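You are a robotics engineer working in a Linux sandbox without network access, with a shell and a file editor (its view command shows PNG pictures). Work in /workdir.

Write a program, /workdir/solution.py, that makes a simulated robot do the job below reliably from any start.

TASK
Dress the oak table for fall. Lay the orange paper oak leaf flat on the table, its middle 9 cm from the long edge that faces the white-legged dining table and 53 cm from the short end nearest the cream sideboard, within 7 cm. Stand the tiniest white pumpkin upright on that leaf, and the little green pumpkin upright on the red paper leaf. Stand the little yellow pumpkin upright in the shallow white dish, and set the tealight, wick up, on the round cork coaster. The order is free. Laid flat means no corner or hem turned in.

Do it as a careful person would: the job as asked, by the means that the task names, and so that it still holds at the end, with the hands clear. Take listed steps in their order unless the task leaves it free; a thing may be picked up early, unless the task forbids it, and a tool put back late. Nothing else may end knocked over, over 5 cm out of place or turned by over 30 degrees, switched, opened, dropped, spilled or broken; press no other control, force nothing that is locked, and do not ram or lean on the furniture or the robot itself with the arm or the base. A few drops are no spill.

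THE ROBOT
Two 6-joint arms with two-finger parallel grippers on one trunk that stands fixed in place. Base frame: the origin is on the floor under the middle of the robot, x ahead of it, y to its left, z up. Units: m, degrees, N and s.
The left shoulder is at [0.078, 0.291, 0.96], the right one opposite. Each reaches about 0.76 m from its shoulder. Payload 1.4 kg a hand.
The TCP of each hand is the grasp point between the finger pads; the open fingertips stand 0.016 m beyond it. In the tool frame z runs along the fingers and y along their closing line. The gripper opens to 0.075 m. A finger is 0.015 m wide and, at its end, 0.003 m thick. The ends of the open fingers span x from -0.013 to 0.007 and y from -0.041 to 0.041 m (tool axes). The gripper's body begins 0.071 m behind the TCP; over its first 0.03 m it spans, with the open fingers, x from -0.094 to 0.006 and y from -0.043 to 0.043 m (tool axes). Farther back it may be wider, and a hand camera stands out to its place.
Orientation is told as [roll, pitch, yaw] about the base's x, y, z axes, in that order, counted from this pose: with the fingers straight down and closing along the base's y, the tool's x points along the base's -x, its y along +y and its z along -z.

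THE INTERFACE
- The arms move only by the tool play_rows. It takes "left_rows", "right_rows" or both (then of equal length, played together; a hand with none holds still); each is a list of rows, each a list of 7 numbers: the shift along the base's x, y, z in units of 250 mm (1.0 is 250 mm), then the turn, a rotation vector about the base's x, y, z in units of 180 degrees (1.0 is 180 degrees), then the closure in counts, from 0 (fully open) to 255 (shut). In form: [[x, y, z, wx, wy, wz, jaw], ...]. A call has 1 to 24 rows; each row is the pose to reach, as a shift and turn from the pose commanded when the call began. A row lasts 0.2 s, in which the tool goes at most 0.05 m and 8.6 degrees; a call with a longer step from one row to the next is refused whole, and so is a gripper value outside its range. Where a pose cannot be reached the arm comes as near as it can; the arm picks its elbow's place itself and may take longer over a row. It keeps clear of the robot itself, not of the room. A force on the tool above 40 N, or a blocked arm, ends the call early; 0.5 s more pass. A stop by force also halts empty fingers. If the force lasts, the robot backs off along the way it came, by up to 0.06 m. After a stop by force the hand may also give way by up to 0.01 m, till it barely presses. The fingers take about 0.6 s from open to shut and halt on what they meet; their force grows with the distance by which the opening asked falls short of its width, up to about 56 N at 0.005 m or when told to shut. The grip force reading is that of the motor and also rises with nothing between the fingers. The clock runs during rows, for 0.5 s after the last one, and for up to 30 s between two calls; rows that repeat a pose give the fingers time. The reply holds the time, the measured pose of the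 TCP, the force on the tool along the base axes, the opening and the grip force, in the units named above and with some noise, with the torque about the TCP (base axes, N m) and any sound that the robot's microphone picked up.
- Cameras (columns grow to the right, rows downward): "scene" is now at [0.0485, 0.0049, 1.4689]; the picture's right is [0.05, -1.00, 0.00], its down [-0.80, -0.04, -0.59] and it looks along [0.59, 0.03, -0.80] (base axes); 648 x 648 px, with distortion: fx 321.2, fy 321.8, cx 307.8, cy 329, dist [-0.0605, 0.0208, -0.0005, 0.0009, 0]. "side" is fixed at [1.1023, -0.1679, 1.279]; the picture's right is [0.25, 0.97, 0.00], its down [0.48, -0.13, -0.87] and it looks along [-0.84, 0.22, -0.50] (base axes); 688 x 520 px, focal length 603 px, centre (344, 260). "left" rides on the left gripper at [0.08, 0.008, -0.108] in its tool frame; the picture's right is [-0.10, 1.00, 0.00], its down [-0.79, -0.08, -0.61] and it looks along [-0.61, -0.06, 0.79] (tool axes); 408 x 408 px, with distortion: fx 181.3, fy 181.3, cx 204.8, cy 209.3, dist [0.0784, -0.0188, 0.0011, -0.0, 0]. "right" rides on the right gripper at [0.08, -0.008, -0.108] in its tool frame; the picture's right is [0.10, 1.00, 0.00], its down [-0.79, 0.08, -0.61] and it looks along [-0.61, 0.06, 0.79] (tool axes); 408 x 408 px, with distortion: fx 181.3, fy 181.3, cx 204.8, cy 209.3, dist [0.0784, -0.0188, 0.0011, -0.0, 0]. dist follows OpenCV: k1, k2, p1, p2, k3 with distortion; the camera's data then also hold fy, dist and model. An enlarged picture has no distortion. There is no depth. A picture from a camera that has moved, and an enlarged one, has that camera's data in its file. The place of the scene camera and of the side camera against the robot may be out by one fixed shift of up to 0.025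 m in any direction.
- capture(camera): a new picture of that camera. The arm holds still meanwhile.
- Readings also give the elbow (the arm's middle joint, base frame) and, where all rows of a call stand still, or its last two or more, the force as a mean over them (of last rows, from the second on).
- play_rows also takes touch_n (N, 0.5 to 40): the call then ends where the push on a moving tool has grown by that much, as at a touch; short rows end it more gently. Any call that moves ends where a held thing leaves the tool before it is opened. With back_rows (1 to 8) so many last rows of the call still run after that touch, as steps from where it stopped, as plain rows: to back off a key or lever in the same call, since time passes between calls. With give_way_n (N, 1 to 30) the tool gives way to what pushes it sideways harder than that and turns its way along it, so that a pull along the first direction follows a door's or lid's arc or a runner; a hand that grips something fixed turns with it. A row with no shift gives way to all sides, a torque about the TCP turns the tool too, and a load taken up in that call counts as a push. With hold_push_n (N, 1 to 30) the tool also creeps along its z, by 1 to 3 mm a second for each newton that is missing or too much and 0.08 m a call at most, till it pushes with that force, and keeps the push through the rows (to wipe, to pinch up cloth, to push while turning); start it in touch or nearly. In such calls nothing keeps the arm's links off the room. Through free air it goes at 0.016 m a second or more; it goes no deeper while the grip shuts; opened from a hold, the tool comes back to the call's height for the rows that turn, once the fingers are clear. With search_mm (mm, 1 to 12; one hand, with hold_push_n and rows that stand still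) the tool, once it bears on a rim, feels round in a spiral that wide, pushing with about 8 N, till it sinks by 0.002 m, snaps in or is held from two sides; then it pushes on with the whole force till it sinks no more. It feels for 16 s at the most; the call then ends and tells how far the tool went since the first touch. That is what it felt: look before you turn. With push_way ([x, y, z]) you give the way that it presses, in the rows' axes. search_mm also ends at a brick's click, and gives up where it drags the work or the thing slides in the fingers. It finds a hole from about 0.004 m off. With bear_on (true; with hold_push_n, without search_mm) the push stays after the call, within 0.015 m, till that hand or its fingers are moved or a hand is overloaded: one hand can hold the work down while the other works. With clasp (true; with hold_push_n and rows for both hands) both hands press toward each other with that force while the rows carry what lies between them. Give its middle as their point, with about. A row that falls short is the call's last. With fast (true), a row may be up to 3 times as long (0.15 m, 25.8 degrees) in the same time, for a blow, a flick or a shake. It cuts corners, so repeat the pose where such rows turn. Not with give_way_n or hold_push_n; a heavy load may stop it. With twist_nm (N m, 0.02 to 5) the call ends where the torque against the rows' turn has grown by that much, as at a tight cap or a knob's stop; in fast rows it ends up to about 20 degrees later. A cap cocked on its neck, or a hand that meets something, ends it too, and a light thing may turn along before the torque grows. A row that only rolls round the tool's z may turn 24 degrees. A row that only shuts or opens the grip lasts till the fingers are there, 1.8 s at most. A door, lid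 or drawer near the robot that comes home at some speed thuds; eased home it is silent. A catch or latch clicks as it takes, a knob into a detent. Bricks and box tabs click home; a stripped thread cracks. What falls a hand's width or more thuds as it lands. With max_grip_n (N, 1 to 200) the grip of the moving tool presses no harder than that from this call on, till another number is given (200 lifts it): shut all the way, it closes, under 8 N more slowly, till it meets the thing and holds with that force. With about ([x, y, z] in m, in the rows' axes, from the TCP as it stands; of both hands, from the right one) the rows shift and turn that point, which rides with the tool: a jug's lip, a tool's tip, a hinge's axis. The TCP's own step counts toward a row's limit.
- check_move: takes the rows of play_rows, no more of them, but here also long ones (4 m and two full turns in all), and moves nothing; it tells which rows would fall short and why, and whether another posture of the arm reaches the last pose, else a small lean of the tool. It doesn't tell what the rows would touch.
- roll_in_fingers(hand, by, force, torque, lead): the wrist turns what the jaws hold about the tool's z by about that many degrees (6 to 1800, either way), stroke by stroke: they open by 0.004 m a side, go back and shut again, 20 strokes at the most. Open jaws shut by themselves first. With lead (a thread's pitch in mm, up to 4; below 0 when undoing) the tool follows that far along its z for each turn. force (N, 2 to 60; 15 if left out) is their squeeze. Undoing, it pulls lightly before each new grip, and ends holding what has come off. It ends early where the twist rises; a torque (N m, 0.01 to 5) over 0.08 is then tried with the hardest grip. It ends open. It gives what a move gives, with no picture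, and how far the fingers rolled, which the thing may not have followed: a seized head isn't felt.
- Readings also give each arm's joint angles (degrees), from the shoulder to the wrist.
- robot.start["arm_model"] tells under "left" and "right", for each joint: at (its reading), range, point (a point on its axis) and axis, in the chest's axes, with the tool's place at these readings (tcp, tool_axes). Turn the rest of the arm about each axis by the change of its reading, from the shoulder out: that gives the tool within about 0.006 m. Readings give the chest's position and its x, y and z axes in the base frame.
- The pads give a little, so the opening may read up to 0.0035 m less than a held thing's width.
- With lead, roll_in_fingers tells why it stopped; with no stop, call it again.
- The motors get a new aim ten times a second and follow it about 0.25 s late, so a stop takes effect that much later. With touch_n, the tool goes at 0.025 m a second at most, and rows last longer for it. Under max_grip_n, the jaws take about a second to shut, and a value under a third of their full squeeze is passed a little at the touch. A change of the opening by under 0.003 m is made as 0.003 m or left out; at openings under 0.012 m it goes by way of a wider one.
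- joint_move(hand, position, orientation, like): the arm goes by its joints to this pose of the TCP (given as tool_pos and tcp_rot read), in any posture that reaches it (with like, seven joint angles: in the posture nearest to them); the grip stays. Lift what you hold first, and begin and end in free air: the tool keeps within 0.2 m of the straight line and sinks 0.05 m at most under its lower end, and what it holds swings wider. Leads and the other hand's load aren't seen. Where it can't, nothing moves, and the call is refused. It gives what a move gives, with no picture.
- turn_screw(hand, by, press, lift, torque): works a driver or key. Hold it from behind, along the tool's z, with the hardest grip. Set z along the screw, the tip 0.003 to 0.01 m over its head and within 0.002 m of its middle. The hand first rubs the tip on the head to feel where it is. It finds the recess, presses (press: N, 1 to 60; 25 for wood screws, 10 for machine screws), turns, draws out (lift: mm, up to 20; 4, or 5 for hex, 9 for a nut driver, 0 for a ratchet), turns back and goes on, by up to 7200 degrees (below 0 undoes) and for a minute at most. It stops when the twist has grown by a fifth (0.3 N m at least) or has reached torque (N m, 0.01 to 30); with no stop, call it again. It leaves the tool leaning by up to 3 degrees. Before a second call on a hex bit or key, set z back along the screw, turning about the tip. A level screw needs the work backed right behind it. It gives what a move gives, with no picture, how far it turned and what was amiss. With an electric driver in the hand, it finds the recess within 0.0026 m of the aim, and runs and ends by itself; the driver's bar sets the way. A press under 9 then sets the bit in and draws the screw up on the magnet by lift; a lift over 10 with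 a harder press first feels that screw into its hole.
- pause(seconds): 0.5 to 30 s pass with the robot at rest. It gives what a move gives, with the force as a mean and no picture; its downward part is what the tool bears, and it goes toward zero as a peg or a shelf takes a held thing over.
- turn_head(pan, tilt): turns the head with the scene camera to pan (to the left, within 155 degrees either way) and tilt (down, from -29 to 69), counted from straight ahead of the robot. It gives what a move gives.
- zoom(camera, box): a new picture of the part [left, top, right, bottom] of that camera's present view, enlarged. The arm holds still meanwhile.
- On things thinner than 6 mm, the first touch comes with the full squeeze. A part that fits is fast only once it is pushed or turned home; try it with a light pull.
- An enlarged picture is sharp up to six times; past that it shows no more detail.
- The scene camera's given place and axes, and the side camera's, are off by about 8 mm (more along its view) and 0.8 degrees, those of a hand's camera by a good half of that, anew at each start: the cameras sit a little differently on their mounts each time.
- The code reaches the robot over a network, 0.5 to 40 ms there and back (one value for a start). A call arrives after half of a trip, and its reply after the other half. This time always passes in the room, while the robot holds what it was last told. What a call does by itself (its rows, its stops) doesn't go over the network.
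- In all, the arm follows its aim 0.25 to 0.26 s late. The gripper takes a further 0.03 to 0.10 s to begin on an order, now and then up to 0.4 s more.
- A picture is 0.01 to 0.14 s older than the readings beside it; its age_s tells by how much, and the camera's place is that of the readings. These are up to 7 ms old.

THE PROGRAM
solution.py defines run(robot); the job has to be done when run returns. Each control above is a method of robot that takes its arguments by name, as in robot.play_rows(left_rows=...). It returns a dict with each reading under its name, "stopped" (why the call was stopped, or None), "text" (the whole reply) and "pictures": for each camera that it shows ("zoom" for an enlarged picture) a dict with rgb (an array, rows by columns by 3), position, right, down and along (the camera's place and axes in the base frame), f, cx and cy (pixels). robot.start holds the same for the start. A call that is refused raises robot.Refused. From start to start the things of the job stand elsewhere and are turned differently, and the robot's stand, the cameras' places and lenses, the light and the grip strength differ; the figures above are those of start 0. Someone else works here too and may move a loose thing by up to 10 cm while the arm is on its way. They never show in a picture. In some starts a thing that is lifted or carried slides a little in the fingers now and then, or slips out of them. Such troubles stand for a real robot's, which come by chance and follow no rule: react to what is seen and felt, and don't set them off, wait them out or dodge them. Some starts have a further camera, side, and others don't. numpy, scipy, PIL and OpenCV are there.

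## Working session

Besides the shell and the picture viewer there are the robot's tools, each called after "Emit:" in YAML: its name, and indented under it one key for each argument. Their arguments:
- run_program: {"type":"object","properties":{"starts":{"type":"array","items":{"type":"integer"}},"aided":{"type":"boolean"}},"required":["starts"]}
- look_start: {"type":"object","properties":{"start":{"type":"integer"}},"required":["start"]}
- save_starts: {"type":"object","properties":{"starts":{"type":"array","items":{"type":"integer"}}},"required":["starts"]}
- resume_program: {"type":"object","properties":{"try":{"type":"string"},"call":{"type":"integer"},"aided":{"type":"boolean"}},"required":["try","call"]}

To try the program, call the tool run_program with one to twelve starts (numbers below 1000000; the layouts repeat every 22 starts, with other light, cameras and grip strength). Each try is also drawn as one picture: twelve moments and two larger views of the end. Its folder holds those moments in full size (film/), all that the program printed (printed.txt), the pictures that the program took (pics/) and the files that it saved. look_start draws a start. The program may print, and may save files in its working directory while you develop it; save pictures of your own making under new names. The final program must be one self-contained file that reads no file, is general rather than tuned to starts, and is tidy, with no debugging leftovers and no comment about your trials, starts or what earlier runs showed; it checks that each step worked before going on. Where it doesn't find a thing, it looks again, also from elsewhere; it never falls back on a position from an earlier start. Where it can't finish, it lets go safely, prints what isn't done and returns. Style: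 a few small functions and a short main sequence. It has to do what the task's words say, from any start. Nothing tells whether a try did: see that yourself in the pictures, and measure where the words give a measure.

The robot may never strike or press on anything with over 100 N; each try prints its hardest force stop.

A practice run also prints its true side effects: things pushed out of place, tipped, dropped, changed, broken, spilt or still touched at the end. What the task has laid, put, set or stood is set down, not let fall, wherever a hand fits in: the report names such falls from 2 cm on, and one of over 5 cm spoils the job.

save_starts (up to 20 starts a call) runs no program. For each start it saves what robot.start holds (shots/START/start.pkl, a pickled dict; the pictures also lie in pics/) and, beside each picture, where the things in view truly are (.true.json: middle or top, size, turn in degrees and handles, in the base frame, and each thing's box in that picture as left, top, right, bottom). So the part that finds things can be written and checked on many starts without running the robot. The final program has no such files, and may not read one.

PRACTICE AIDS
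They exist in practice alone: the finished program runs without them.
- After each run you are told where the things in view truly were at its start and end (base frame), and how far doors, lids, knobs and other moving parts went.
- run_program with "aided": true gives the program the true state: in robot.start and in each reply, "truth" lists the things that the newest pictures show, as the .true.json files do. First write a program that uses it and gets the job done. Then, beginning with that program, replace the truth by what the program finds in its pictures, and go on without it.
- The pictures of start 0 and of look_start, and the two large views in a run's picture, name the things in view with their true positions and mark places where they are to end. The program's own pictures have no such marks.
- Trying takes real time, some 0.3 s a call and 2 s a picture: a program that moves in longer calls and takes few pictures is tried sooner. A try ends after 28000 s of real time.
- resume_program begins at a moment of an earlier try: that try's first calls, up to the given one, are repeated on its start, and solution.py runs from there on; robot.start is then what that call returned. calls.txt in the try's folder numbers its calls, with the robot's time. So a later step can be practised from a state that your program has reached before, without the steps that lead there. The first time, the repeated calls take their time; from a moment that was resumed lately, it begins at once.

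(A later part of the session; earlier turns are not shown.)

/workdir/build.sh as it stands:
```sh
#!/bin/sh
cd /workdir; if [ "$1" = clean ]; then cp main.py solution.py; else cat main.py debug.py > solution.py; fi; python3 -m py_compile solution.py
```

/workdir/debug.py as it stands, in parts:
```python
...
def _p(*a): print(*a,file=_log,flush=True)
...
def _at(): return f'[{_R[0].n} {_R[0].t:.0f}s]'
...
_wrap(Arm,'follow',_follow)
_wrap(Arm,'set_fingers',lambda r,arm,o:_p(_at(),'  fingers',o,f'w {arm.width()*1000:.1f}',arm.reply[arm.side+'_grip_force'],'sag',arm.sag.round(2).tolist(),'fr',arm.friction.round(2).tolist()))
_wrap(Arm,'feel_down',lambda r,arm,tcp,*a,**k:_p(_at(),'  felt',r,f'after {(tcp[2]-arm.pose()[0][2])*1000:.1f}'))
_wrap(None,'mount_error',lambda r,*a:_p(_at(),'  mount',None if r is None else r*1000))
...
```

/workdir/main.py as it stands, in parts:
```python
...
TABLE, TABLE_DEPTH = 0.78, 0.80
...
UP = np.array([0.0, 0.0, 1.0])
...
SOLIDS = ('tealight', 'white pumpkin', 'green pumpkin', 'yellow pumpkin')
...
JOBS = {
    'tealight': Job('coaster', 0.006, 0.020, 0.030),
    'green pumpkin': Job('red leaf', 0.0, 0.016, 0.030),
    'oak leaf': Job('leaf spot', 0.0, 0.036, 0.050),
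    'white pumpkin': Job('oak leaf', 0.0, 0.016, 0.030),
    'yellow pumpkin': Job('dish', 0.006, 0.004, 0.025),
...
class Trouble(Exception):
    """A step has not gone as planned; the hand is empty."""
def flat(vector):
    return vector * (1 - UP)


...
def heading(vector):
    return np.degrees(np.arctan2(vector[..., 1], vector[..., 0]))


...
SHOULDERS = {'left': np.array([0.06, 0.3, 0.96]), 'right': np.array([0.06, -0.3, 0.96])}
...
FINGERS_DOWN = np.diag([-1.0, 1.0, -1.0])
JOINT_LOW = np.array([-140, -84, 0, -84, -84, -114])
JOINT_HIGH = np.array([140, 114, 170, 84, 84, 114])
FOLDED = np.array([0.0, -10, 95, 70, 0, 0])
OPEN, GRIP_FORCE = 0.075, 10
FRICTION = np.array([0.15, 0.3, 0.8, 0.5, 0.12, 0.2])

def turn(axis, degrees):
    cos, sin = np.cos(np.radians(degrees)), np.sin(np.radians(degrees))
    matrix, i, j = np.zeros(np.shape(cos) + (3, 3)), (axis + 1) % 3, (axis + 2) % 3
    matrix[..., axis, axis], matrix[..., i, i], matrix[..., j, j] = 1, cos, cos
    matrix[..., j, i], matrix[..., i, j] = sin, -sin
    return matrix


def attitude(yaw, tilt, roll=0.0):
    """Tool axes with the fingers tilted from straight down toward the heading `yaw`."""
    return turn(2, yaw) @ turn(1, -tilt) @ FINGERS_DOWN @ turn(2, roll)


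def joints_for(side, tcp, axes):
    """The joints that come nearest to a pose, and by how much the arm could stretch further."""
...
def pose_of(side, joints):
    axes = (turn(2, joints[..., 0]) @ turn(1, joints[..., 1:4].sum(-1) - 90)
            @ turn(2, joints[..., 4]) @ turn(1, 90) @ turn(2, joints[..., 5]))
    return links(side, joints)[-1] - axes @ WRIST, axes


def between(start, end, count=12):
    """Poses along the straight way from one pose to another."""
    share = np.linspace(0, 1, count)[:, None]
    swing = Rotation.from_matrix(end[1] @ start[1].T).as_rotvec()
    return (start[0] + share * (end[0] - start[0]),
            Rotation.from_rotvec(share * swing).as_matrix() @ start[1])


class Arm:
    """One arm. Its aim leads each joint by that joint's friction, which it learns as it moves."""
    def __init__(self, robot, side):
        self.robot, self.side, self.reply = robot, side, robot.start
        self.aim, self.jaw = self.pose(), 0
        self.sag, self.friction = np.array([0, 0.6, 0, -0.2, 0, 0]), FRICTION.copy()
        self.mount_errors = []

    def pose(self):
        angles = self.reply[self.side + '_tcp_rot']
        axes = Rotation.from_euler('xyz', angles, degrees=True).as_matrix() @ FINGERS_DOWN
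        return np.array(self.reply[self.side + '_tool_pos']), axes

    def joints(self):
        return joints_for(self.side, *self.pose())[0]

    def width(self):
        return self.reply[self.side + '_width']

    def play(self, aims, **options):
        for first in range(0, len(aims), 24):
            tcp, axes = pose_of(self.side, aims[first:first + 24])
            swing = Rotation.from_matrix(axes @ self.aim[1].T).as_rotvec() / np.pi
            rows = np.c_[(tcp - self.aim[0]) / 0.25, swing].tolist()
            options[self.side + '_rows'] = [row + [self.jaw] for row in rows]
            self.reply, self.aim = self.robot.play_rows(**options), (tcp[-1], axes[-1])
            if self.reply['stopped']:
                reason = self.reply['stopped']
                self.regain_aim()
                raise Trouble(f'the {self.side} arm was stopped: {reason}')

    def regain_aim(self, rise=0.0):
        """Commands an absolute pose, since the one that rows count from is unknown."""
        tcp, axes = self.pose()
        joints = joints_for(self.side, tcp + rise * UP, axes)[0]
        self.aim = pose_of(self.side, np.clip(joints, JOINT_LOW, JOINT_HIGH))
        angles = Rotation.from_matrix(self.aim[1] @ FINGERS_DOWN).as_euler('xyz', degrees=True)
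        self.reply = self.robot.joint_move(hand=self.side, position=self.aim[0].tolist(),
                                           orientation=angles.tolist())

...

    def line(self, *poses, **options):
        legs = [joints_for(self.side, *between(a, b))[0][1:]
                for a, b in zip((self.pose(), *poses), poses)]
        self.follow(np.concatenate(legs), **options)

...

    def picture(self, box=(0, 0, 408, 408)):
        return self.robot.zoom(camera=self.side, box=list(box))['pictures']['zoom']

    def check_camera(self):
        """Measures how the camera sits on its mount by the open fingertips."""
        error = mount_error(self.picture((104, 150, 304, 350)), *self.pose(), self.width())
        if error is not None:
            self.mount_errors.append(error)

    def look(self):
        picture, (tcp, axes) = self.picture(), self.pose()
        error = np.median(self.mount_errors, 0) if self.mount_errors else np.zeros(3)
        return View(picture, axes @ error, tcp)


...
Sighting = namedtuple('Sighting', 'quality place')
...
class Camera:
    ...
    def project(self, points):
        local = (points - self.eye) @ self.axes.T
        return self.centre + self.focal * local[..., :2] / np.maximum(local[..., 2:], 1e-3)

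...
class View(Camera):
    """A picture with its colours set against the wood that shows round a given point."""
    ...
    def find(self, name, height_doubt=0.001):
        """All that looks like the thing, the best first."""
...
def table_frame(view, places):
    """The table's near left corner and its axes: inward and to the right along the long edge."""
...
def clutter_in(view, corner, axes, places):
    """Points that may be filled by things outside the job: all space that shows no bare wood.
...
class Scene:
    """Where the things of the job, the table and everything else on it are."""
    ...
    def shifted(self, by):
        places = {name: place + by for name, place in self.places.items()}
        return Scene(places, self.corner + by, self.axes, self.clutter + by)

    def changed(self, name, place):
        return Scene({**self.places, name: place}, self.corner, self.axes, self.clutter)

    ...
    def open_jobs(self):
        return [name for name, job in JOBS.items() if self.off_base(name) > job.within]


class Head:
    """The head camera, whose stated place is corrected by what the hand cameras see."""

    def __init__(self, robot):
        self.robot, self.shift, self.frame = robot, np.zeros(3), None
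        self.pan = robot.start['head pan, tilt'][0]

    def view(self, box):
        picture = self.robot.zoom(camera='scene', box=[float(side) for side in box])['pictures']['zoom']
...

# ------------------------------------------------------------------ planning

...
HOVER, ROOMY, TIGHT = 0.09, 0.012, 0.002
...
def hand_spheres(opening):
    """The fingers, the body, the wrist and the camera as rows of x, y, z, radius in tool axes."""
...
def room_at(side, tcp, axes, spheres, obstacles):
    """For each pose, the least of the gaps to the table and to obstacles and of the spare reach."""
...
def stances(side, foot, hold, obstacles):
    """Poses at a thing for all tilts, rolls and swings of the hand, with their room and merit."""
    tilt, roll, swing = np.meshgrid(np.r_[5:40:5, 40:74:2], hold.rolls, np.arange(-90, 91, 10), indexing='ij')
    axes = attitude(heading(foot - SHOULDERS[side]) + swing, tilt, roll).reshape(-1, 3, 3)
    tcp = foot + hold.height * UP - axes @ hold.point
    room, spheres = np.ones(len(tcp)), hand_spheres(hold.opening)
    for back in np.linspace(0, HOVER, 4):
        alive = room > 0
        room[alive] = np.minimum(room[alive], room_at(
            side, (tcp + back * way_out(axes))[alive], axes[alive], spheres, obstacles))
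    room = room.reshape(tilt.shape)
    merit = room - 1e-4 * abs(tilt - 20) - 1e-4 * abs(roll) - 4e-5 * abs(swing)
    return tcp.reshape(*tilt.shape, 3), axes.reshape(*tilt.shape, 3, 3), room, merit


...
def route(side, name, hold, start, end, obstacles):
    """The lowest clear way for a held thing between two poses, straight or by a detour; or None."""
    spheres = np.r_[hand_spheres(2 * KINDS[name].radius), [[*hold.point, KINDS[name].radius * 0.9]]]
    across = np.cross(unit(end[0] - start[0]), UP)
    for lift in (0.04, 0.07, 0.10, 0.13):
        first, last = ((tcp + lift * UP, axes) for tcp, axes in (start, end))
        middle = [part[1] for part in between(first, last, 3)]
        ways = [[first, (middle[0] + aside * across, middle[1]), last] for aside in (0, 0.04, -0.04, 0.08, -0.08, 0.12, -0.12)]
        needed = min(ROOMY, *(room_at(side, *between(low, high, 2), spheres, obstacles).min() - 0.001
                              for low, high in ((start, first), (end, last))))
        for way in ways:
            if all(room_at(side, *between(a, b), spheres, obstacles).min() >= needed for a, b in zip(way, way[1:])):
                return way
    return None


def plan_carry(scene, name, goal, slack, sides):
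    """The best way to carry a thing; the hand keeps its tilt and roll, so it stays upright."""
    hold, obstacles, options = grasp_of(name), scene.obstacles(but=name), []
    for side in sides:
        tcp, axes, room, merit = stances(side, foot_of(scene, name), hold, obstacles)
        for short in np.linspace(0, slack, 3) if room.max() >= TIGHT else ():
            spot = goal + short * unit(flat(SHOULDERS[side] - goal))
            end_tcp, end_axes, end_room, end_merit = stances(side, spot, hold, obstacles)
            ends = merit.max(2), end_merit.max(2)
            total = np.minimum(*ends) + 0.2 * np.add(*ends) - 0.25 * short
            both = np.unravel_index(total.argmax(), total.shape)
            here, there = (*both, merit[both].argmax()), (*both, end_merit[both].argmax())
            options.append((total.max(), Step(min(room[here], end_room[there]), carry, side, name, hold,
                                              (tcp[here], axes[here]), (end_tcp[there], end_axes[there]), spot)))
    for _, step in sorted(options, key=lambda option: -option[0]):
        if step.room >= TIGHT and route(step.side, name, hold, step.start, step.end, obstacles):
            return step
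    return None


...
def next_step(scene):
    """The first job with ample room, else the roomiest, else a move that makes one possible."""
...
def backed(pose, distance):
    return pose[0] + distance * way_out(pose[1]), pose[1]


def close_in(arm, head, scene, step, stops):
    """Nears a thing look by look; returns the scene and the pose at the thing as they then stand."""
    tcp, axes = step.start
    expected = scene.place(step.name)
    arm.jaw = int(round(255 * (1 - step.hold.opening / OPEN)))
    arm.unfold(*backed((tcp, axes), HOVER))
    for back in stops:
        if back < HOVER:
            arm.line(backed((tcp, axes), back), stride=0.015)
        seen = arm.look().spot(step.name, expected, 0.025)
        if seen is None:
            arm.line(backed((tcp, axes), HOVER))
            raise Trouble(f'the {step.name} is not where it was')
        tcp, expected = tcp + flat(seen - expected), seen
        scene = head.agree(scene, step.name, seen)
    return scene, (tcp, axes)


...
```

```bash
cd /workdir; python3 - <<'E'
s=open('main.py').read()
def rep(a,b):
    global s
    assert s.count(a)==1,(s.count(a),a)
    s=s.replace(a,b)
def cut(a,b,new):
    global s
    i=s.index(a); j=s.index(b,i) if b else len(s); s=s[:i]+new+s[j:]
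rep("FRICTION = np.array([0.15, 0.3, 0.8, 0.5, 0.12, 0.2])","FRICTION = np.array([0.2, 0.7, 0.45, 0.42, 0.25, 0.25])")
rep('''        self.aim, self.jaw = self.pose(), 0
        self.sag, self.friction = np.array([0, 0.6, 0, -0.2, 0, 0]), FRICTION.copy()
        self.mount_errors = []
''','''        self.aim, self.wanted, self.opening = self.pose(), self.joints(), OPEN
        self.friction, self.mount_errors = FRICTION.copy(), []
''')
rep("[row + [self.jaw] for row in rows]","[row + [round(255 * (1 - self.opening / OPEN))] for row in rows]")
cut("    def regain_aim(","    def line(",'''    def regain_aim(self):
        """Commands the present pose outright, for when the one that rows count from is unknown."""
        self.wanted = np.clip(self.joints(), JOINT_LOW, JOINT_HIGH)
        self.aim = pose_of(self.side, self.wanted)
        angles = Rotation.from_matrix(self.aim[1] @ FINGERS_DOWN).as_euler('xyz', degrees=True)
        self.reply = self.robot.joint_move(hand=self.side, position=self.aim[0].tolist(),
                                           orientation=angles.tolist())

    def follow(self, waypoints, stride=0.03, free=True):
        """Goes through joint postures, by at most `stride` a row; not `free` means near a touch."""
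        corners = np.clip([self.joints() if free else self.wanted, *waypoints], JOINT_LOW - 3, JOINT_HIGH + 3)
        fine = np.concatenate([np.linspace(a, b, 10) for a, b in zip(corners, corners[1:])])
        tcp, axes = pose_of(self.side, fine)
        swings = Rotation.from_matrix(axes[1:] @ axes[:-1].transpose(0, 2, 1)).magnitude()
        rows = np.r_[0, np.maximum(norm(np.diff(tcp, axis=0), axis=1) / stride,
                                   np.degrees(swings) / 5.0).cumsum()]
        marks = np.linspace(0, rows[-1], int(rows[-1]) + 2)
        path = np.transpose([np.interp(marks, rows, joint) for joint in fine.T])
        ways = np.clip(np.diff(path, axis=0) / 0.06, -1, 1)
        self.wanted = path[-1]
        self.play(path[1:] + self.friction * ways)
        if free:
            short = np.clip(self.wanted - self.joints(), -0.5, 0.5) * np.trunc(ways[-1])
            self.friction = np.clip(self.friction + 0.3 * short, FRICTION / 2, 1.6 * FRICTION)

''')
cut("    def line(","    def picture(",'''    def line(self, *poses, stride=0.03, free=True):
        start = self.pose() if free else pose_of(self.side, self.wanted)
        legs = [joints_for(self.side, *between(a, b))[0][1:] for a, b in zip((start, *poses), poses)]
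        self.follow(np.concatenate(legs), stride, free)

    def feel_down(self, depth, step=0.003):
        """Sinks in small steps until the hand is held up; says whether it was."""
        tcp, axes = pose_of(self.side, self.wanted)
        lags = [self.pose()[0][2] - tcp[2]]
        for sunk in np.arange(step, depth + step, step):
            self.line((tcp - sunk * UP, axes), free=False)
            lags.append(self.pose()[0][2] - (tcp[2] - sunk))
            if len(lags) > 2 and lags[-1] - lags[-3] > 1.4 * step and lags[-1] > step:
                return True
        return False

    def set_fingers(self, opening):
        """Eases the aim to where the arm is, then moves the fingers."""
        self.wanted = self.joints()
        self.play(self.wanted[None])
        self.opening = opening
        self.play(self.wanted[None], max_grip_n=GRIP_FORCE)

    def holds(self):
        return self.opening == 0 and self.width() > 0.02

    def unfold(self, tcp, axes):
        """Swings round folded, then comes down on a pose from above."""
        above = joints_for(self.side, tcp + 0.05 * UP, axes)[0]
        self.follow([np.r_[above[0], FOLDED[1:]], above, joints_for(self.side, tcp, axes)[0]])

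    def park(self):
        """Sets down what it still holds, rises, folds and swings out of the head camera's view."""
        if self.holds():
            self.feel_down(0.15)
            self.set_fingers(OPEN)
        tcp, axes = self.pose()
        above = joints_for(self.side, *between((tcp, axes), (tcp + max(TABLE + 0.17 - tcp[2], 0) * UP, axes)))[0]
        aside = 125 * np.sign(SHOULDERS[self.side][1])
        self.follow([*above, np.r_[above[-1, 0], FOLDED[1:]], np.r_[aside, FOLDED[1:]]])

''')
cut("class Head:","# ------------------------------------------------------------------ planning",'''def best_of(sightings):
    """One place for each thing; a patch goes to the kind that it fits best."""
    places = {}
    for (quality, place), name in sorted(sightings, key=lambda each: -each[0].quality):
        taken = any(norm(flat(place - other)) < 0.03 and JOBS.get(name, JOBS['oak leaf']).base != rival
                    and JOBS.get(rival, JOBS['oak leaf']).base != name for rival, (_, other) in places.items())
        if name not in places and not taken and quality > 0.55 and norm(place[:2]) < 0.95:
            places[name] = Sighting(quality, place)
    return places


class Head:
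    """The head camera, whose stated place is corrected by what the hand cameras see."""

    def __init__(self, robot):
        self.robot, self.pan = robot, robot.start['head pan, tilt'][0]
        self.shift, self.frame, self.from_hand = np.zeros(3), None, {}

    def view(self, box=(0, 0, 648, 648), aside=0):
        self.robot.turn_head(pan=self.pan + aside, tilt=54)
        picture = self.robot.zoom(camera='scene', box=[float(side) for side in box])['pictures']['zoom']
        return View(picture, self.shift, turn(2, self.pan) @ [0.55, 0, TABLE])

    def find_things(self):
        """Looks ahead, then closer and to both sides, until all things are clearly seen."""
        sightings, wide = [], (110, 110, 538, 538)
        for box, aside in ((wide, 0), ((90, 180, 370, 460), 0), ((280, 180, 560, 460), 0), (wide, 25), (wide, -25)):
            view = self.view(box, aside)
            sightings += [(Sighting(quality - abs(aside) / 250, place), name)
                          for name in KINDS for quality, place in view.find(name)]
            best = best_of(sightings)
            if len(best) == len(KINDS) and min(quality for quality, _ in best.values()) > 0.7:
                break
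        places = {name: place for name, (_, place) in best.items()}
        for name, job in JOBS.items():
            if {name, job.base} <= set(places) and norm(flat(places[name] - places[job.base])) < 0.05:
                toward_eye = view.eye - places[name]
                places[name] = places[name] + toward_eye * job.seat / toward_eye[2]
        return places

    def face_work(self):
        """Turns to the things, and measures its height over them by the size of the dish."""
        places = self.find_things()
        self.pan = float(heading(np.mean([*places.values()], 0)))
        if 'dish' in places:
            pixel = np.clip(self.view().project(places['dish']), 75, 573)
            close = self.view([*(pixel - 75), *(pixel + 75)])
            dish = close.spot('dish', places['dish'], 0.05, 0.7, height_doubt=1.0)
            if dish is not None:
                self.shift[2] += np.clip(TABLE + KINDS['dish'].level - dish[2], -0.035, 0.035)

    def survey(self):
        """The scene as it stands, brought into line with what a hand has just seen of it."""
        places, whole = self.find_things(), self.view()
        if self.frame is None:
            corner, axes = table_frame(whole, np.array([*places.values()]))
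            self.frame = corner - flat(self.shift), axes
        corner, axes = self.frame[0] + flat(self.shift), self.frame[1]
        scene = Scene(places, corner, axes, clutter_in(whole, corner, axes, places))
        for name, seen in self.from_hand.items():
            if name in places and norm(gap := flat(seen - places[name])) < 0.05:
                self.shift, scene = self.shift + gap, scene.shifted(gap)
        self.from_hand = {}
        return scene


''')
rep("merit = room - 1e-4 * abs(tilt - 20) - 1e-4 * abs(roll) - 4e-5 * abs(swing)",
    "merit = room - 0.6 * np.maximum(room - ROOMY, 0) - 6e-5 * (abs(tilt - 20) + abs(roll)) - 3e-5 * abs(swing)")
rep("0.2 * np.add(*ends) - 0.25 * short","0.2 * np.add(*ends) - 0.3 * short")
rep("""        needed = min(ROOMY, *(room_at(side, *between(low, high, 2), spheres, obstacles).min() - 0.001
                              for low, high in ((start, first), (end, last))))
""","""        needed = np.clip(room_at(side, *between(first, last, 2), spheres, obstacles).min() - 0.002, TIGHT, ROOMY)
""")
cut("def close_in(",None,'''def fits(arm, scene, step, pose):
    spheres, obstacles = hand_spheres(step.hold.opening), scene.obstacles(but=step.name)
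    return room_at(arm.side, pose[0][None], pose[1][None], spheres, obstacles)[0] > -0.001


def close_in(arm, head, scene, step, stops):
    """Nears a thing look by look; returns by how much it stands off where it was planned."""
    (tcp, axes), planned, gap = step.start, scene.place(step.name), np.zeros(3)
    arm.opening = step.hold.opening
    arm.unfold(*backed(step.start, HOVER))
    for back in stops:
        if back < HOVER:
            arm.line(backed((tcp + gap, axes), back), stride=0.015)
        seen = arm.look().spot(step.name, planned + gap, 0.05 if back == HOVER else 0.015)
        if seen is not None:
            gap = flat(seen - planned)
        if seen is None or norm(gap) > 0.025 or not fits(arm, scene.shifted(gap), step, (tcp + gap, axes)):
            head.from_hand = {} if seen is None else {step.name: seen}
            arm.line(backed(arm.pose(), HOVER - back))
            raise Trouble(f'the {step.name} is not where it was thought to be')
    return gap


def pick_up(arm, name, tcp, axes):
    if name == 'tealight':
        arm.line((tcp + 0.009 * UP, axes), stride=0.008)
        arm.feel_down(0.021)
        arm.line((flat(tcp) + (arm.pose()[0][2] + 0.002) * UP, axes))
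    else:
        arm.line((tcp, axes), stride=0.008)
    arm.set_fingers(0)
    if not 1.5 < arm.width() / KINDS[name].radius < 2.3:
        arm.set_fingers(OPEN)
        arm.line(backed(arm.pose(), HOVER), stride=0.015)
        raise Trouble(f'the fingers missed the {name}')


def bring(arm, scene, step, end):
    """Carries the held thing over its goal and follows a base that has been moved.

    Returns the pose at which to set it down, which is where it stood if the way is barred.
    """
    start = here = arm.pose()
    base, way_back = JOBS[step.name].base, []
    onto_base = base in scene.places and norm(flat(step.goal - scene.place(base))) < 0.045
    for _ in range(3):
        way = route(arm.side, step.name, step.hold, here, end, scene.obstacles(but=step.name))
        if way is None or not fits(arm, scene, step, end):
            break
        arm.line(way[0], stride=0.01)
        arm.line(*way[1:], stride=0.02)
        if not arm.holds():
            raise Trouble(f'the {step.name} has slipped out')
        seen = arm.look().spot(base, scene.place(base), 0.14, 0.45) if onto_base else None
        gap = np.zeros(3) if seen is None else flat(seen - scene.place(base))
        if norm(gap) < 0.025:
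            return end[0] + gap * bool(KINDS[base].height), end[1]
        scene, here, end = scene.changed(base, scene.place(base) + gap), end, (end[0] + gap, end[1])
        way_back = way[::-1] + way_back
    if way_back:
        arm.line(*way_back, stride=0.02)
    return start


def set_down(arm, hold, tcp, axes):
    arm.line((tcp + 0.012 * UP, axes), stride=0.008)
    arm.feel_down(0.036)
    arm.set_fingers(hold.opening)
    arm.line(backed(arm.pose(), HOVER), stride=0.012)


def carry(arm, head, scene, step):
    gap = close_in(arm, head, scene, step, (HOVER, 0.04, 0.025))
    pick_up(arm, step.name, step.start[0] + gap, step.start[1])
    end = step.end[0] + gap + (arm.pose()[0] - step.start[0]) * UP, step.end[1]
    set_down(arm, step.hold, *bring(arm, scene.shifted(gap), step._replace(goal=step.goal + gap), end))


def slide(arm, head, scene, step):
    gap = close_in(arm, head, scene, step, (HOVER,) if step.name == 'oak leaf' else (HOVER, 0.04))
    (start, axes), (end, _) = step.start, step.end
    arm.line((start + gap + 0.012 * UP, axes), stride=0.01)
    if not arm.feel_down(0.03):
        raise Trouble(f'the fingers did not meet the {step.name}')
    pressing = gap + (arm.pose()[0][2] - 0.008) * UP
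    arm.line((flat(start) + pressing, axes), (flat(end) + pressing, axes), stride=0.008, free=False)
    arm.line((arm.pose()[0] + HOVER * UP, axes), stride=0.012)


def look_over(arms, point, distance):
    """The view of the nearer hand from above a point of the table."""
    arm = min(arms.values(), key=lambda arm: norm(point - SHOULDERS[arm.side]))
    arm.opening = OPEN
    arm.unfold(*backed((point, attitude(heading(point - SHOULDERS[arm.side]), 30.0)), distance))
    arm.check_camera()
    view = arm.look()
    arm.park()
    return view


def align(head, arms):
    """Lets a hand see one of the things, for the head camera's measures to be set by."""
    scene = head.survey()
    for name in (name for name in ('dish', 'coaster', *SOLIDS) if name in scene.places):
        seen = look_over(arms, scene.place(name), 0.11).spot(name, scene.place(name), 0.15)
        if seen is not None:
            head.from_hand = {name: seen}
            return


def take_stock(head, arms):
    """Surveys the table, and looks with the hands for what the head does not find."""
    scene = head.survey()
    for spot in ((0.15, 0.25), (0.12, 0.48), (0.28, 0.36)):
        if missing := [name for name in KINDS if name not in scene.places]:
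            view = look_over(arms, scene.corner + spot @ scene.axes, 0.17)
            sightings = [(each, name) for name in missing for each in view.find(name, 0.01)]
            known = [(Sighting(2, place), name) for name, place in scene.places.items()]
            for name, (_, place) in best_of(known + sightings).items():
                scene = scene.changed(name, place if name in scene.places else flat(place) + (TABLE + KINDS[name].level) * UP)
    return scene


def attempt(robot, action, *arguments):
    try:
        return action(*arguments)
    except (Trouble, robot.Refused) as trouble:
        print(f'Trouble: {trouble}')
        return None


def run(robot):
    head, arms = Head(robot), {side: Arm(robot, side) for side in SHOULDERS}
    for arm in arms.values():
        arm.park()
        arm.regain_aim()
        arm.check_camera()
    head.face_work()
    align(head, arms)
    scene = take_stock(head, arms)
    for _ in range(16):
        step = next_step(scene)
        if step is None:
            break
        attempt(robot, step.action, arms[step.side], head, scene, step)
        attempt(robot, arms[step.side].park)
        scene = take_stock(head, arms)
    left = scene.open_jobs()
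    print(f'Not in place: {", ".join(left)}.' if left else 'The table is dressed.')
''')
open('main.py','w').write(s)
d=open('debug.py').read()
d=d.replace(",'sag',arm.sag.round(2).tolist()","").replace("lambda r,arm,tcp,*a,**k:_p(_at(),'  felt',r,f'after {(tcp[2]-arm.pose()[0][2])*1000:.1f}')","lambda r,arm,*a,**k:_p(_at(),'  felt',r,f'z {arm.pose()[0][2]*1000:.1f}')")
open('debug.py','w').write(d)
E
./build.sh; cat > tools/lg.sh <<'E'
#!/bin/sh
# short log of a run: no move lines
grep -v -e '  move' -e '  touch' -e ' mount' /workdir/runs/$1/log.txt | sed -e 's/array//g' -e "s/'//g" -e 's/  */ /g' -e 's/ fr \[.*//' -e 's/MISSING \[\] //' -e 's/ tilts {}//' | cut -c1-${2:-200}
E
chmod +x tools/lg.sh
```

```text
(no output)
```

Emit:
run_program:
  starts: [10,15,19,36]
  aided: true

```text
start 10: the program ran to its end; ended at 494 s after 252 calls; force stops 0; side effects: none; picture: runs/012_start10/film.png
truly, at the start (base frame, m): paper oak leaf middle [0.759, -0.229, 0.78], its own corners [[0.849, -0.201, 0.78], [0.698, -0.197, 0.78], [0.715, -0.276, 0.78], [0.819, -0.256, 0.78]], 100% lying open; table edge near the pumpkin candle top [0.629, -0.106, 0.78], turned -135.0 degrees; tiny white pumpkin middle [0.606, -0.025, 0.806], turned 36.0 degrees; tealight middle [0.774, -0.011, 0.788], turned -38.0 degrees; coaster top [0.679, 0.184, 0.786], turned -135.0 degrees; little green pumpkin middle [0.563, 0.16, 0.813], turned 131.0 degrees; red paper leaf middle [0.477, 0.322, 0.78], its own corners [[0.529, 0.402, 0.78], [0.411, 0.305, 0.78], [0.476, 0.257, 0.78], [0.541, 0.338, 0.78]], 100% lying open; little yellow pumpkin middle [0.335, 0.238, 0.811], turned 122.0 degrees; candle dish top [0.431, 0.106, 0.786], turned -135.0 degrees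; white candle dish middle [0.431, 0.106, 0.79], turned -135.0 degrees; coaster middle [0.679, 0.184, 0.783], turned -135.0 degrees
truly, at the end (base frame, m): paper oak leaf middle [0.759, -0.229, 0.78], its own corners [[0.849, -0.201, 0.78], [0.698, -0.197, 0.78], [0.715, -0.276, 0.78], [0.819, -0.256, 0.78]], 100% lying open; table edge near the pumpkin candle top [0.629, -0.106, 0.78], turned -135.0 degrees; tiny white pumpkin middle [0.606, -0.025, 0.806], turned 36.0 degrees; tealight middle [0.774, -0.011, 0.788], turned -38.0 degrees; coaster top [0.679, 0.184, 0.786], turned -135.0 degrees; little green pumpkin middle [0.481, 0.325, 0.813], turned 119.0 degrees; red paper leaf middle [0.477, 0.323, 0.78], its own corners [[0.528, 0.403, 0.78], [0.411, 0.305, 0.78], [0.476, 0.258, 0.78], [0.541, 0.34, 0.78]], 100% lying open; little yellow pumpkin middle [0.434, 0.102, 0.817], turned 102.0 degrees; candle dish top [0.431, 0.106, 0.786], turned -135.0 degrees
truly, parts that move: lighter gas slider slides from 0 (shut) to 12 (open) mm: 0 at the start, 0 to 0 on the way, 0 at the end
Trouble: the left arm was stopped: stopped in row 5 (left hand): the held thing left the tool; the commanded pose is now the measured one
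Trouble: the oak leaf is not where it was thought to be
Trouble: the oak leaf is not where it was thought to be
Trouble: the oak leaf is not where it was thought to be
Trouble: the oak leaf is not where it was thought to be
Trouble: the oak leaf is not where it was thought to be
Trouble: the oak leaf is not where it was thought to be
Trouble: the oak leaf is not where it was thought to be
Trouble: the oak leaf is not where it was thought to be
Trouble: the oak leaf is not where it was thought to be
Trouble: the oak leaf is not where it was thought to be
Trouble: the oak leaf is not where it was thought to be
Trouble: the oak leaf is not where it was thought to be
Trouble: the oak leaf is not where it was thought to be
Not in place: tealight, oak leaf, white pumpkin.

start 15: the program ran to its end; ended at 662 s after 373 calls; force stops 0; side effects: none; picture: runs/012_start15/film.png
truly, at the start (base frame, m): paper oak leaf middle [0.475, -0.299, 0.78], its own corners [[0.559, -0.343, 0.78], [0.454, -0.233, 0.78], [0.41, -0.3, 0.78], [0.498, -0.361, 0.78]], 100% lying open; table edge near the pumpkin candle top [0.47, -0.12, 0.78], turned -180.0 degrees; tiny white pumpkin middle [0.655, 0.168, 0.806], turned -59.0 degrees; tealight middle [0.661, -0.108, 0.788], turned 143.0 degrees; coaster top [0.71, 0.05, 0.786], turned -180.0 degrees; little green pumpkin middle [0.761, 0.162, 0.813], turned 138.0 degrees; red paper leaf middle [0.665, 0.29, 0.78], its own corners [[0.758, 0.31, 0.78], [0.606, 0.325, 0.78], [0.618, 0.246, 0.78], [0.722, 0.257, 0.78]], 100% lying open; little yellow pumpkin middle [0.461, 0.335, 0.811], turned -107.0 degrees; candle dish top [0.48, 0.17, 0.786], turned -180.0 degrees; white candle dish middle [0.48,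 0.17, 0.79], turned -180.0 degrees
truly, at the end (base frame, m): paper oak leaf middle [0.474, -0.127, 0.78], its own corners [[0.556, -0.175, 0.78], [0.456, -0.061, 0.78], [0.409, -0.127, 0.78], [0.494, -0.19, 0.78]], 100% lying open; table edge near the pumpkin candle top [0.47, -0.12, 0.78], turned -180.0 degrees; tiny white pumpkin middle [0.479, -0.13, 0.806], turned -95.0 degrees; tealight middle [0.6, -0.113, 0.788], turned 93.0 degrees; coaster top [0.71, 0.05, 0.786], turned -180.0 degrees; little green pumpkin middle [0.666, 0.286, 0.813], turned 155.0 degrees; red paper leaf middle [0.672, 0.289, 0.78], its own corners [[0.765, 0.308, 0.78], [0.613, 0.324, 0.78], [0.624, 0.244, 0.78], [0.728, 0.254, 0.78]], 100% lying open; little yellow pumpkin middle [0.478, 0.164, 0.817], turned -129.0 degrees; candle dish top [0.48, 0.17, 0.786], turned -180.0 degrees
truly, parts that move: lighter gas slider slides from 0 (shut) to 12 (open) mm: 0 at the start, 0 to 0 on the way, 0 at the end
Trouble: the tealight is not where it was thought to be
Trouble: the tealight is not where it was thought to be
Trouble: the tealight is not where it was thought to be
Trouble: the tealight is not where it was thought to be
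Trouble: the tealight is not where it was thought to be
Trouble: the tealight is not where it was thought to be
Trouble: the tealight is not where it was thought to be
Trouble: the tealight is not where it was thought to be
Not in place: tealight.

start 19: the program crashed; ended at 44 s after 31 calls; force stops 0; side effects: none; picture: runs/012_start19/film.png
truly, at the start (base frame, m): paper oak leaf middle [0.617, 0.054, 0.78], its own corners [[0.708, 0.082, 0.78], [0.557, 0.086, 0.78], [0.573, 0.007, 0.78], [0.678, 0.026, 0.78]], 100% lying open; table edge near the pumpkin candle top [0.488, 0.177, 0.78], turned -135.0 degrees; tiny white pumpkin middle [0.448, 0.344, 0.806], turned 104.0 degrees; tealight middle [0.507, 0.296, 0.788], turned -57.0 degrees; coaster top [0.537, 0.467, 0.786], turned -135.0 degrees; little green pumpkin middle [0.498, 0.594, 0.813], turned -25.0 degrees; red paper leaf middle [0.336, 0.605, 0.78], its own corners [[0.388, 0.685, 0.78], [0.27, 0.588, 0.78], [0.334, 0.54, 0.78], [0.4, 0.621, 0.78]], 100% lying open; little yellow pumpkin middle [0.203, 0.523, 0.811], turned -37.0 degrees; candle dish top [0.29, 0.389, 0.786], turned -135.0 degrees; white candle dish middle [0.29, 0.389, 0.79], turned -135.0 degrees; coaster middle [0.537, 0.467, 0.783], turned -135.0 degrees
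truly, at the end (base frame, m): paper oak leaf middle [0.617, 0.054, 0.78], its own corners [[0.708, 0.082, 0.78], [0.557, 0.086, 0.78], [0.573, 0.007, 0.78], [0.678, 0.026, 0.78]], 100% lying open; table edge near the pumpkin candle top [0.488, 0.177, 0.78], turned -135.0 degrees; tiny white pumpkin middle [0.448, 0.344, 0.806], turned 104.0 degrees; tealight middle [0.507, 0.296, 0.788], turned -57.0 degrees; coaster top [0.537, 0.467, 0.786], turned -135.0 degrees; little green pumpkin middle [0.498, 0.594, 0.813], turned -25.0 degrees; red paper leaf middle [0.336, 0.605, 0.78], its own corners [[0.388, 0.685, 0.78], [0.27, 0.588, 0.78], [0.334, 0.54, 0.78], [0.4, 0.621, 0.78]], 100% lying open; little yellow pumpkin middle [0.203, 0.523, 0.811], turned -37.0 degrees; candle dish top [0.29, 0.389, 0.786], turned -135.0 degrees; white candle dish middle [0.29, 0.389, 0.79], turned -135.0 degrees; coaster middle [0.537, 0.467, 0.783], turned -135.0 degrees
Traceback (most recent call last):
  File "solution.py", line 968, in run
    _run(_R[0]); _p('real',_time.time()-t)
    ~~~~^^^^^^^
  File "solution.py", line 908, in run
    align(head, arms)
    ~~~~~^^^^^^^^^^^^
  File "solution.py", line 874, in align
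    seen = look_over(arms, scene.place(name), 0.11).spot(name, scene.place(name), 0.15)
           ~~~~~~~~~^^^^^^^^^^^^^^^^^^^^^^^^^^^^^^^
  File "solution.py", line 866, in look_over
    arm.park()
    ~~~~~~~~^^
  File "solution.py", line 231, in park
    self.follow([*above, np.r_[above[-1, 0], FOLDED[1:]], np.r_[aside, FOLDED[1:]]])
    ~~~~~~~~~~~^^^^^^^^^^^^^^^^^^^^^^^^^^^^^^^^^^^^^^^^^^^^^^^^^^^^^^^^^^^^^^^^^^^^^
  File "solution.py", line 943, in g
    r=f(*a,**k); after(r,*a,**k); return r
  File "solution.py", line 187, in follow
    self.play(path[1:] + self.friction * ways)
    ~~~~~~~~~^^^^^^^^^^^^^^^^^^^^^^^^^^^^^^^^^
  File "solution.py", line 161, in play
    self.reply, self.aim = self.robot.play_rows(**options), (tcp[-1], axes[-1])
                           ~~~~~~~~~~~~~~~~~~~~^^^^^^^^^^^
  File "solution.py", line 932, in g
    r=f(**kw); s.n+=1; s.t=r.get('time',s.t)
Refused: row 1 steps farther than a row can; nothing moved

start 36: the program ran to its end; ended at 261 s after 162 calls; force stops 0; side effects: none; picture: runs/012_start36/film.png
truly, at the start (base frame, m): paper oak leaf middle [0.374, -0.399, 0.78], its own corners [[0.459, -0.443, 0.78], [0.354, -0.333, 0.78], [0.31, -0.401, 0.78], [0.398, -0.461, 0.78]], 100% lying open; table edge near the pumpkin candle top [0.37, -0.22, 0.78], turned 180.0 degrees; tiny white pumpkin middle [0.522, -0.17, 0.806], turned -167.0 degrees; tealight middle [0.699, -0.277, 0.788], turned 133.0 degrees; coaster top [0.61, -0.05, 0.786], turned 180.0 degrees; little green pumpkin middle [0.561, 0.061, 0.813], turned -19.0 degrees; red paper leaf middle [0.565, 0.19, 0.78], its own corners [[0.658, 0.21, 0.78], [0.506, 0.225, 0.78], [0.518, 0.146, 0.78], [0.622, 0.156, 0.78]],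 100% lying open; little yellow pumpkin middle [0.41, 0.219, 0.811], turned -60.0 degrees; candle dish top [0.38, 0.07, 0.786], turned 180.0 degrees; white candle dish middle [0.38, 0.07, 0.79], turned 180.0 degrees; brown carved bookend middle [0.554, -0.428, 0.878], turned 180.0 degrees; blue pumpkin lid middle [0.345, -0.58, 0.822], turned 144.0 degrees; coaster middle [0.61, -0.05, 0.783], turned 180.0 degrees; thin coverless book middle [0.557, -0.561, 0.865], turned 180.0 degrees
truly, at the end (base frame, m): paper oak leaf middle [0.38, -0.234, 0.78], its own corners [[0.464, -0.279, 0.78], [0.361, -0.168, 0.78], [0.316, -0.235, 0.78], [0.403, -0.296, 0.78]], 100% lying open; table edge near the pumpkin candle top [0.37, -0.22, 0.78], turned 180.0 degrees; tiny white pumpkin middle [0.396, -0.236, 0.806], turned -172.0 degrees; tealight middle [0.609, -0.051, 0.794], turned 175.0 degrees; coaster top [0.61, -0.05, 0.786], turned 180.0 degrees; little green pumpkin middle [0.568, 0.184, 0.813], turned -6.0 degrees; red paper leaf middle [0.567, 0.19, 0.78], its own corners [[0.66, 0.209, 0.78], [0.508, 0.224, 0.78], [0.521, 0.145, 0.78], [0.624, 0.156, 0.78]], 100% lying open; little yellow pumpkin middle [0.38, 0.069, 0.817], turned -82.0 degrees; candle dish top [0.38, 0.07, 0.786], turned 180.0 degrees
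truly, parts that move: lighter trigger slides from 0 (shut) to 9 (open) mm: -0 at the start, -0 to -0 on the way, -0 at the end; lighter gas slider slides from 0 (shut) to 12 (open) mm: 0 at the start, 0 to 0 on the way, 0 at the end
The table is dressed.
```

```bash
cd /workdir; tools/lg.sh 012_start10 230 | head -48; echo; tools/lg.sh 012_start15 200 | awk '/STEP carry green/{f=1} f' | head -48; tail -3 runs/012_start19/log.txt; grep mount runs/012*/log.txt
```

```text
[14 25s] spot dish (([ 1.2, -0.4, -4.1]), dz -4.0, vs true, ([ -6., -13.])) q [0.75]
[20 31s] survey shift [0. 0. 4.] yel[ -7. -14.] dis[ -6. -12.] coa gre[ -9. -15.] oak[ -6. -18.] red[ -5. -18.] whi[ -6. -16.] tea[ -5. -16.] off {tea: 218, gre: 179, oak: 179, whi: 257, yel: 163}
[26 48s] spot dish (([ 6.5, 23.2, -9.5]), dz -9.0, vs true, ([ 0., 11.])) q [0.96, 0.38, 0.21]
[32 54s] survey shift [ 6.6 23.2 4. ] yel[-1. 10.] gre[-2. 9.] coa[-1. 8.] whi[1. 7.] red[2. 5.] oak[1. 5.] dis[ 0. 11.] tea[2. 7.] off {tea: 219, gre: 179, oak: 180, whi: 257, yel: 163}
[32 54s] STEP carry green pumpkin left room 24 tilt 20 roll 0 from [558.2 169.5 808.9] to [478.8 327.3 780. ]
[35 64s] spot green pumpkin (([-5.5, -5.3, -5.8]), dz -6.1, vs true, ([-7., 3.])) q [1.0, 1.0, 1.0]
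[37 66s] spot green pumpkin (([ 3.4, -1.5, -3.9]), dz -4.1, vs true, ([-4., 2.])) q [1.0, 1.0, 1.0]
[39 67s] spot green pumpkin (([ 1.5, -0.7, -3.5]), dz -3.7, vs true, ([-3., 1.])) q [1.0, 1.0, 1.0]
[42 71s] fingers 0 w 61.8 6.4
 STOPPED 43 stopped in row 5 (left hand): the held thing left the tool; the commanded pose is now the measured one | time: 72.6
left_tool_pos: [0.5557, 0.1642, 0.8483]
left_tcp_rot: [-0.1, -19.2, -14.4]
left_wrist_force: [2.4, -1.0, -1.3]
left_torque: [-0.01, -0.04, 0.06]
left_width: 0.0486
left_grip_force: 0.1
left_joint angles: [15.3, 51.5, 0.0, 60.1, 49.2, 90.2, 0.9]
left_elbow: [0.2791, 0.24, 1.124]
right_tool
[49 78s] felt True z 836.5
[51 80s] fingers 0.075 w 75.1 0.1
[57 93s] survey shift [ 6.6 23.2 4. ] yel[-1. 10.] coa[-1. 8.] oak[1. 5.] whi[0. 8.] dis[-0. 11.] red[2. 6.] gre[-1. 9.] tea[1. 8.] off {tea: 218, gre: 164, oak: 180, whi: 258, yel: 162}
[57 93s] STEP carry green pumpkin left room 24 tilt 20 roll 0 from [532.7 173.4 808.8] to [478.8 327.5 780. ]
[60 104s] spot green pumpkin (([-4.6, -5.3, -4.4]), dz -4.7, vs true, ([-6., 3.])) q [1.0, 1.0, 1.0]
[62 105s] spot green pumpkin (([ 2. , -0.8, -3.1]), dz -3.4, vs true, ([-4., 3.])) q [1.0, 1.0, 1.0]
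[64 106s] spot green pumpkin (([ 4.7, 0.2, -2.2]), dz -2.5, vs true, ([1., 3.])) q [1.0, 1.0, 1.0]
[67 110s] fingers 0 w 61.3 6.1
[70 114s] spot red leaf (([-18.8, -2.9, 0. ]), dz 0.0, vs true, ([-15., -3.])) q [np.float64(0.8)]
[77 120s] felt True z 808.1
[79 121s] fingers 0.075 w 75.1 0.1
[86 134s] survey shift [ 6.6 23.2 4. ] yel[-1. 10.] gre[-0. 7.] coa[-1. 8.] oak[1. 5.] whi[0. 7.] dis[ 0. 11.] red[-1. 5.] tea[1. 8.] off {tea: 218, gre: 6, oak: 180, whi: 257, yel: 163}
[86 134s] STEP carry yellow pumpkin left room 16 tilt 20 roll 0 from [331.3 248.2 810.8] to [431.1 117. 786. ]
[89 150s] spot yellow pumpkin (([-9.3, -3.7, -2. ]), dz -1.4, vs true, ([-10., 6.])) q [1.0]
[91 151s] spot yellow pumpkin (([ 0.8, -2. , -1.8]), dz -1.2, vs true, ([-9., 4.])) q [1.0]
[93 152s] spot yellow pumpkin (([ 0.9, -0.2, -1.6]), dz -0.9, vs true, ([-8., 4.])) q [1.0]
[96 156s] fingers 0 w 65.9 8.6
[99 160s] spot dish (([ 4.4, 2.4, -2.8]), dz -2.3, vs true, ([-3., 8.])) q [0.71, 0.54, 0.17]
[105 165s] felt True z 817.1
[107 166s] fingers 0.075 w 75.1 0.1
[114 181s] survey shift [ 6.6 23.2 4. ] yel[-2. 11.] gre[-0. 7.] coa[-1. 8.] oak[1. 5.] whi[0. 7.] dis[-0. 11.] red[-1. 5.] tea[1. 8.] off {tea: 218, gre: 6, oak: 180, whi: 258, yel: 4}
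[114 181s] STEP slide oak leaf right room 7 tilt 48 roll 0 from [ 729.7 -210.4 788.5] to [ 638. -108.7 780. ]
[117 190s] spot oak leaf None q []
[124 204s] survey shift [ 6.6 23.2 4. ] yel[-2. 11.] gre[-0. 7.] coa[-1. 8.] oak[1. 5.] whi[0. 7.] dis[-0. 11.] red[-1. 5.] tea[1. 8.] off {tea: 218, gre: 6, oak: 180, whi: 258, yel: 4}
[124 204s] STEP slide oak leaf right room 7 tilt 48 roll 0 from [ 729.7 -210.4 788.5] to [ 638. -108.7 780. ]
[127 214s] spot oak leaf None q []
[134 228s] survey shift [ 6.6 23.2 4. ] yel[-2. 11.] gre[-0. 7.] coa[-1. 8.] oak[1. 5.] whi[0. 7.] dis[-0. 11.] red[-1. 5.] tea[1. 8.] off {tea: 218, gre: 7, oak: 180, whi: 257, yel: 4}
[134 228s] STEP slide oak leaf right room 7 tilt 48 roll 0 from [ 729.8 -210.2 788.5] to [ 638.1 -108.6 780. ]
[137 238s] spot oak leaf None q []

[101 174s] STEP carry green pumpkin left room 10 tilt 56 roll 30 from [751.1 157.1 806.6] to [658.8 280. 780. ]
[104 184s] spot green pumpkin (([5.4, 8.1, 4. ]), dz 3.3, vs true, ([-2., 1.])) q [1.0, 1.0, 0.38]
[106 186s] spot green pumpkin (([0.1, 1. , 3.7]), dz 3.1, vs true, ([-2., 2.])) q [0.92, 0.42, 0.04]
[108 187s] spot green pumpkin (([ 1.6, -2.9, 3.3]), dz 2.7, vs true, ([-0., -1.])) q [0.83, 0.46, 0.38]
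[111 191s] fingers 0 w 61.9 8.7
[114 194s] spot red leaf (([15.8, -2.1, 0. ]), dz 0.0, vs true, ([17., -6.])) q [np.float64(0.89)]
[121 200s] felt True z 813.1
[123 202s] fingers 0.075 w 74.7 0.0
[130 216s] survey shift [-28.9 -5.1 9.2] yel[-5. -6.] gre[-7. -8.] whi[-5. -3.] dis[-5. -5.] coa[-5. -5.] oak[-7. -4.] red[ -9. -12.] tea[-5. -4.] off {tea: 164, gre: 4, oak: 3, whi: 8, yel: 7}
[130 216s] STEP carry tealight right room 24 tilt 40 roll 0 from [ 649. -116.1 797.5] to [624.1 -91.3 780. ]
[133 228s] spot tealight (([0.9, 5.9, 2.6]), dz 3.7, vs true, ([-4., 1.])) q [1.0, 1.0, 0.0]
[135 230s] spot tealight (([0.5, 1.2, 2.4]), dz 3.5, vs true, ([-4., 3.])) q [0.92, 0.92, 0.92]
[137 231s] spot tealight (([-0.1, -0.6, 2.5]), dz 3.6, vs true, ([-4., 2.])) q [0.88, 0.88, 0.83]
[143 236s] felt True z 797.8
[146 240s] fingers 0 w 37.1 11.6
[155 250s] felt True z 800.3
[157 252s] fingers 0.06 w 60.0 0.0
[164 267s] survey shift [-28.9 -5.1 9.2] yel[-5. -6.] gre[-7. -9.] whi[-5. -3.] dis[-5. -5.] coa[-5. -5.] oak[-7. -3.] red[ -8. -12.] tea[-5. -4.] off {tea: 156, gre: 5, oak: 3, whi: 8, yel: 7}
[164 267s] STEP carry tealight left room 8 tilt 50 roll 0 from [615.9 -83.4 796.3] to [704.9 44.5 786. ]
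[167 277s] spot tealight (([1. , 1.3, 6.9]), dz 8.3, vs true, ([-4., -3.])) q [1.0, 1.0, 1.0]
[169 279s] spot tealight (([ 5.2, -1.5, 5.5]), dz 6.9, vs true, ([ 1., -5.])) q [0.83, 0.83, 0.83]
[171 280s] spot tealight None q [0.83, 0.79, 0.79]
[178 295s] survey shift [-28.9 -5.1 9.2] yel[-5. -6.] gre[-7. -8.] whi[-5. -3.] dis[-5. -5.] coa[-5. -5.] oak[-8. -3.] red[ -9. -12.] tea[-5. -4.] off {tea: 156, gre: 4, oak: 3, whi: 8, yel: 7}
[178 295s] STEP carry tealight left room 8 tilt 50 roll 0 from [616.1 -83.3 796.2] to [705. 44.5 786. ]
[181 306s] spot tealight (([-0.7, 3.5, 8.6]), dz 9.9, vs true, ([-5., -1.])) q [1.0, 1.0, 1.0]
[183 308s] spot tealight (([ 8.8, -4.8, 5.3]), dz 6.6, vs true, ([ 4., -6.])) q [0.79, 0.79, 0.79]
[185 309s] spot tealight (([ 3.1, -2.2, 4.4]), dz 5.8, vs true, ([ 7., -8.])) q [0.75, 0.75, 0.0]
[189 313s] felt True z 801.0
[192 317s] fingers 0 w 36.3 9.4
[199 322s] felt True z 809.6
[201 324s] fingers 0.06 w 60.4 0.1
[208 340s] survey shift [-28.9 -5.1 9.2] yel[-5. -6.] gre[-7. -8.] whi[-5. -3.] dis[-5. -5.] coa[-5. -5.] oak[-7. -4.] red[ -9. -12.] tea[-4. -5.] off {tea: 160, gre: 4, oak: 3, whi: 8, yel: 7}
[208 340s] STEP carry tealight left room 8 tilt 50 roll 0 from [617.6 -88.8 796.2] to [704.9 44.5 786. ]
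[211 351s] spot tealight (([-0.8, 1.6, 7.8]), dz 9.1, vs true, ([-5., -3.])) q [1.0, 1.0, 1.0]
[213 353s] spot tealight (([ 9.3, -2.7, 5. ]), dz 6.3, vs true, ([ 4., -6.])) q [0.92, 0.92, 0.92]
[215 354s] spot tealight (([ 3. , -2.7, 4.7]), dz 5.9, vs true, ([ 7., -9.])) q [0.71, 0.71, 0.0]
[219 358s] felt True z 800.6
[222 362s] fingers 0 w 37.0 12.1
[229 367s] felt True z 801.3
[231 370s] fingers 0.06 w 60.0 0.1
[238 386s] survey shift [-28.9 -5.1 9.2] yel[-5. -6.] gre[-7. -8.] whi[-5. -3.] dis[-5. -5.] coa[-5. -6.] oak[-7. -3.] red[ -8. -12.] tea[-4. -4.] off {tea: 162, gre: 4, oak: 3, whi: 8, yel: 7}
[238 386s] STEP carry tealight left room 8 tilt 50 roll 0 from [619.3 -92.6 796.3] to [704.9 44.4 786. ]
[241 397s] spot tealight (([0.4, 1.1, 7.5]), dz 8.9, vs true, ([-4., -3.])) q [1.0, 1.0, 1.0]
[243 398s] spot tealight (([ 5.6, -1.6, 5.9]), dz 7.3, vs true, ([ 1., -4.])) q [0.79, 0.79, 0.79]
[245 400s] spot tealight None q [0.75, 0.75, 0.75]
[252 415s] survey shift [-28.9 -5.1 9.2] yel[-5. -6.] gre[-7. -9.] whi[-5. -3.] dis[-5. -5.] coa[-5. -5.] oak[-7. -3.] red[ -9. -12.] tea[-5. -3.] off {tea: 162, gre: 4, oak: 3, whi: 8, yel: 7}
[252 415s] STEP carry tealight left room 8 tilt 50 roll 0 from [619.2 -92.3 796.3] to [704.9 44.5 786. ]
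[255 426s] spot tealight (([-0.1, 1.3, 7.8]), dz 9.1, vs true, ([-5., -2.])) q [1.0, 1.0, 1.0]
[26 38s] survey shift [ 0.   0.  -0.1] gre[2. 2.] whi[5. 4.] tea[5. 6.] coa oak[9. 6.] red[ 5. -0.] yel[4. 3.] dis[6. 5.] MISSING [] off {'tea': 172, 'gre': 159, 'oak': 124, 'whi': 336, 'yel': 159} tilts {}
[28 44s]    move z 936.7 err [ 3.7  1.7 39.3] dq [-0.01, -1.11, -8.32, 8.73, 0.07, 0.04] F [3.6, -0.6, 2.9] w 75.0
[29 44s]   mount [-6.4 -6.4  2.9]
runs/012_start10/log.txt:[4 10s]   mount [ 0.7 -1.1 -4.7]
runs/012_start10/log.txt:[8 20s]   mount [ 3.1 -0.9 -4.1]
runs/012_start10/log.txt:[23 40s]   mount [ 1.4 -1.8 -2.9]
runs/012_start15/log.txt:[4 10s]   mount [ 1.9 -5.  -5.1]
runs/012_start15/log.txt:[8 20s]   mount [-2.3  3.3 -4.2]
runs/012_start15/log.txt:[21 37s]   mount [ 2.4 -2.9 -4.8]
runs/012_start19/log.txt:[4 8s]   mount None
runs/012_start19/log.txt:[8 18s]   mount [-3.9  0.3 -0.5]
runs/012_start19/log.txt:[29 44s]   mount [-6.4 -6.4  2.9]
runs/012_start36/log.txt:[4 11s]   mount [-1.7 -4.4 -2.5]
runs/012_start36/log.txt:[8 19s]   mount [ 5.  -4.7 -8.1]
runs/012_start36/log.txt:[21 37s]   mount [-7.6 -6.6  5.1]
```

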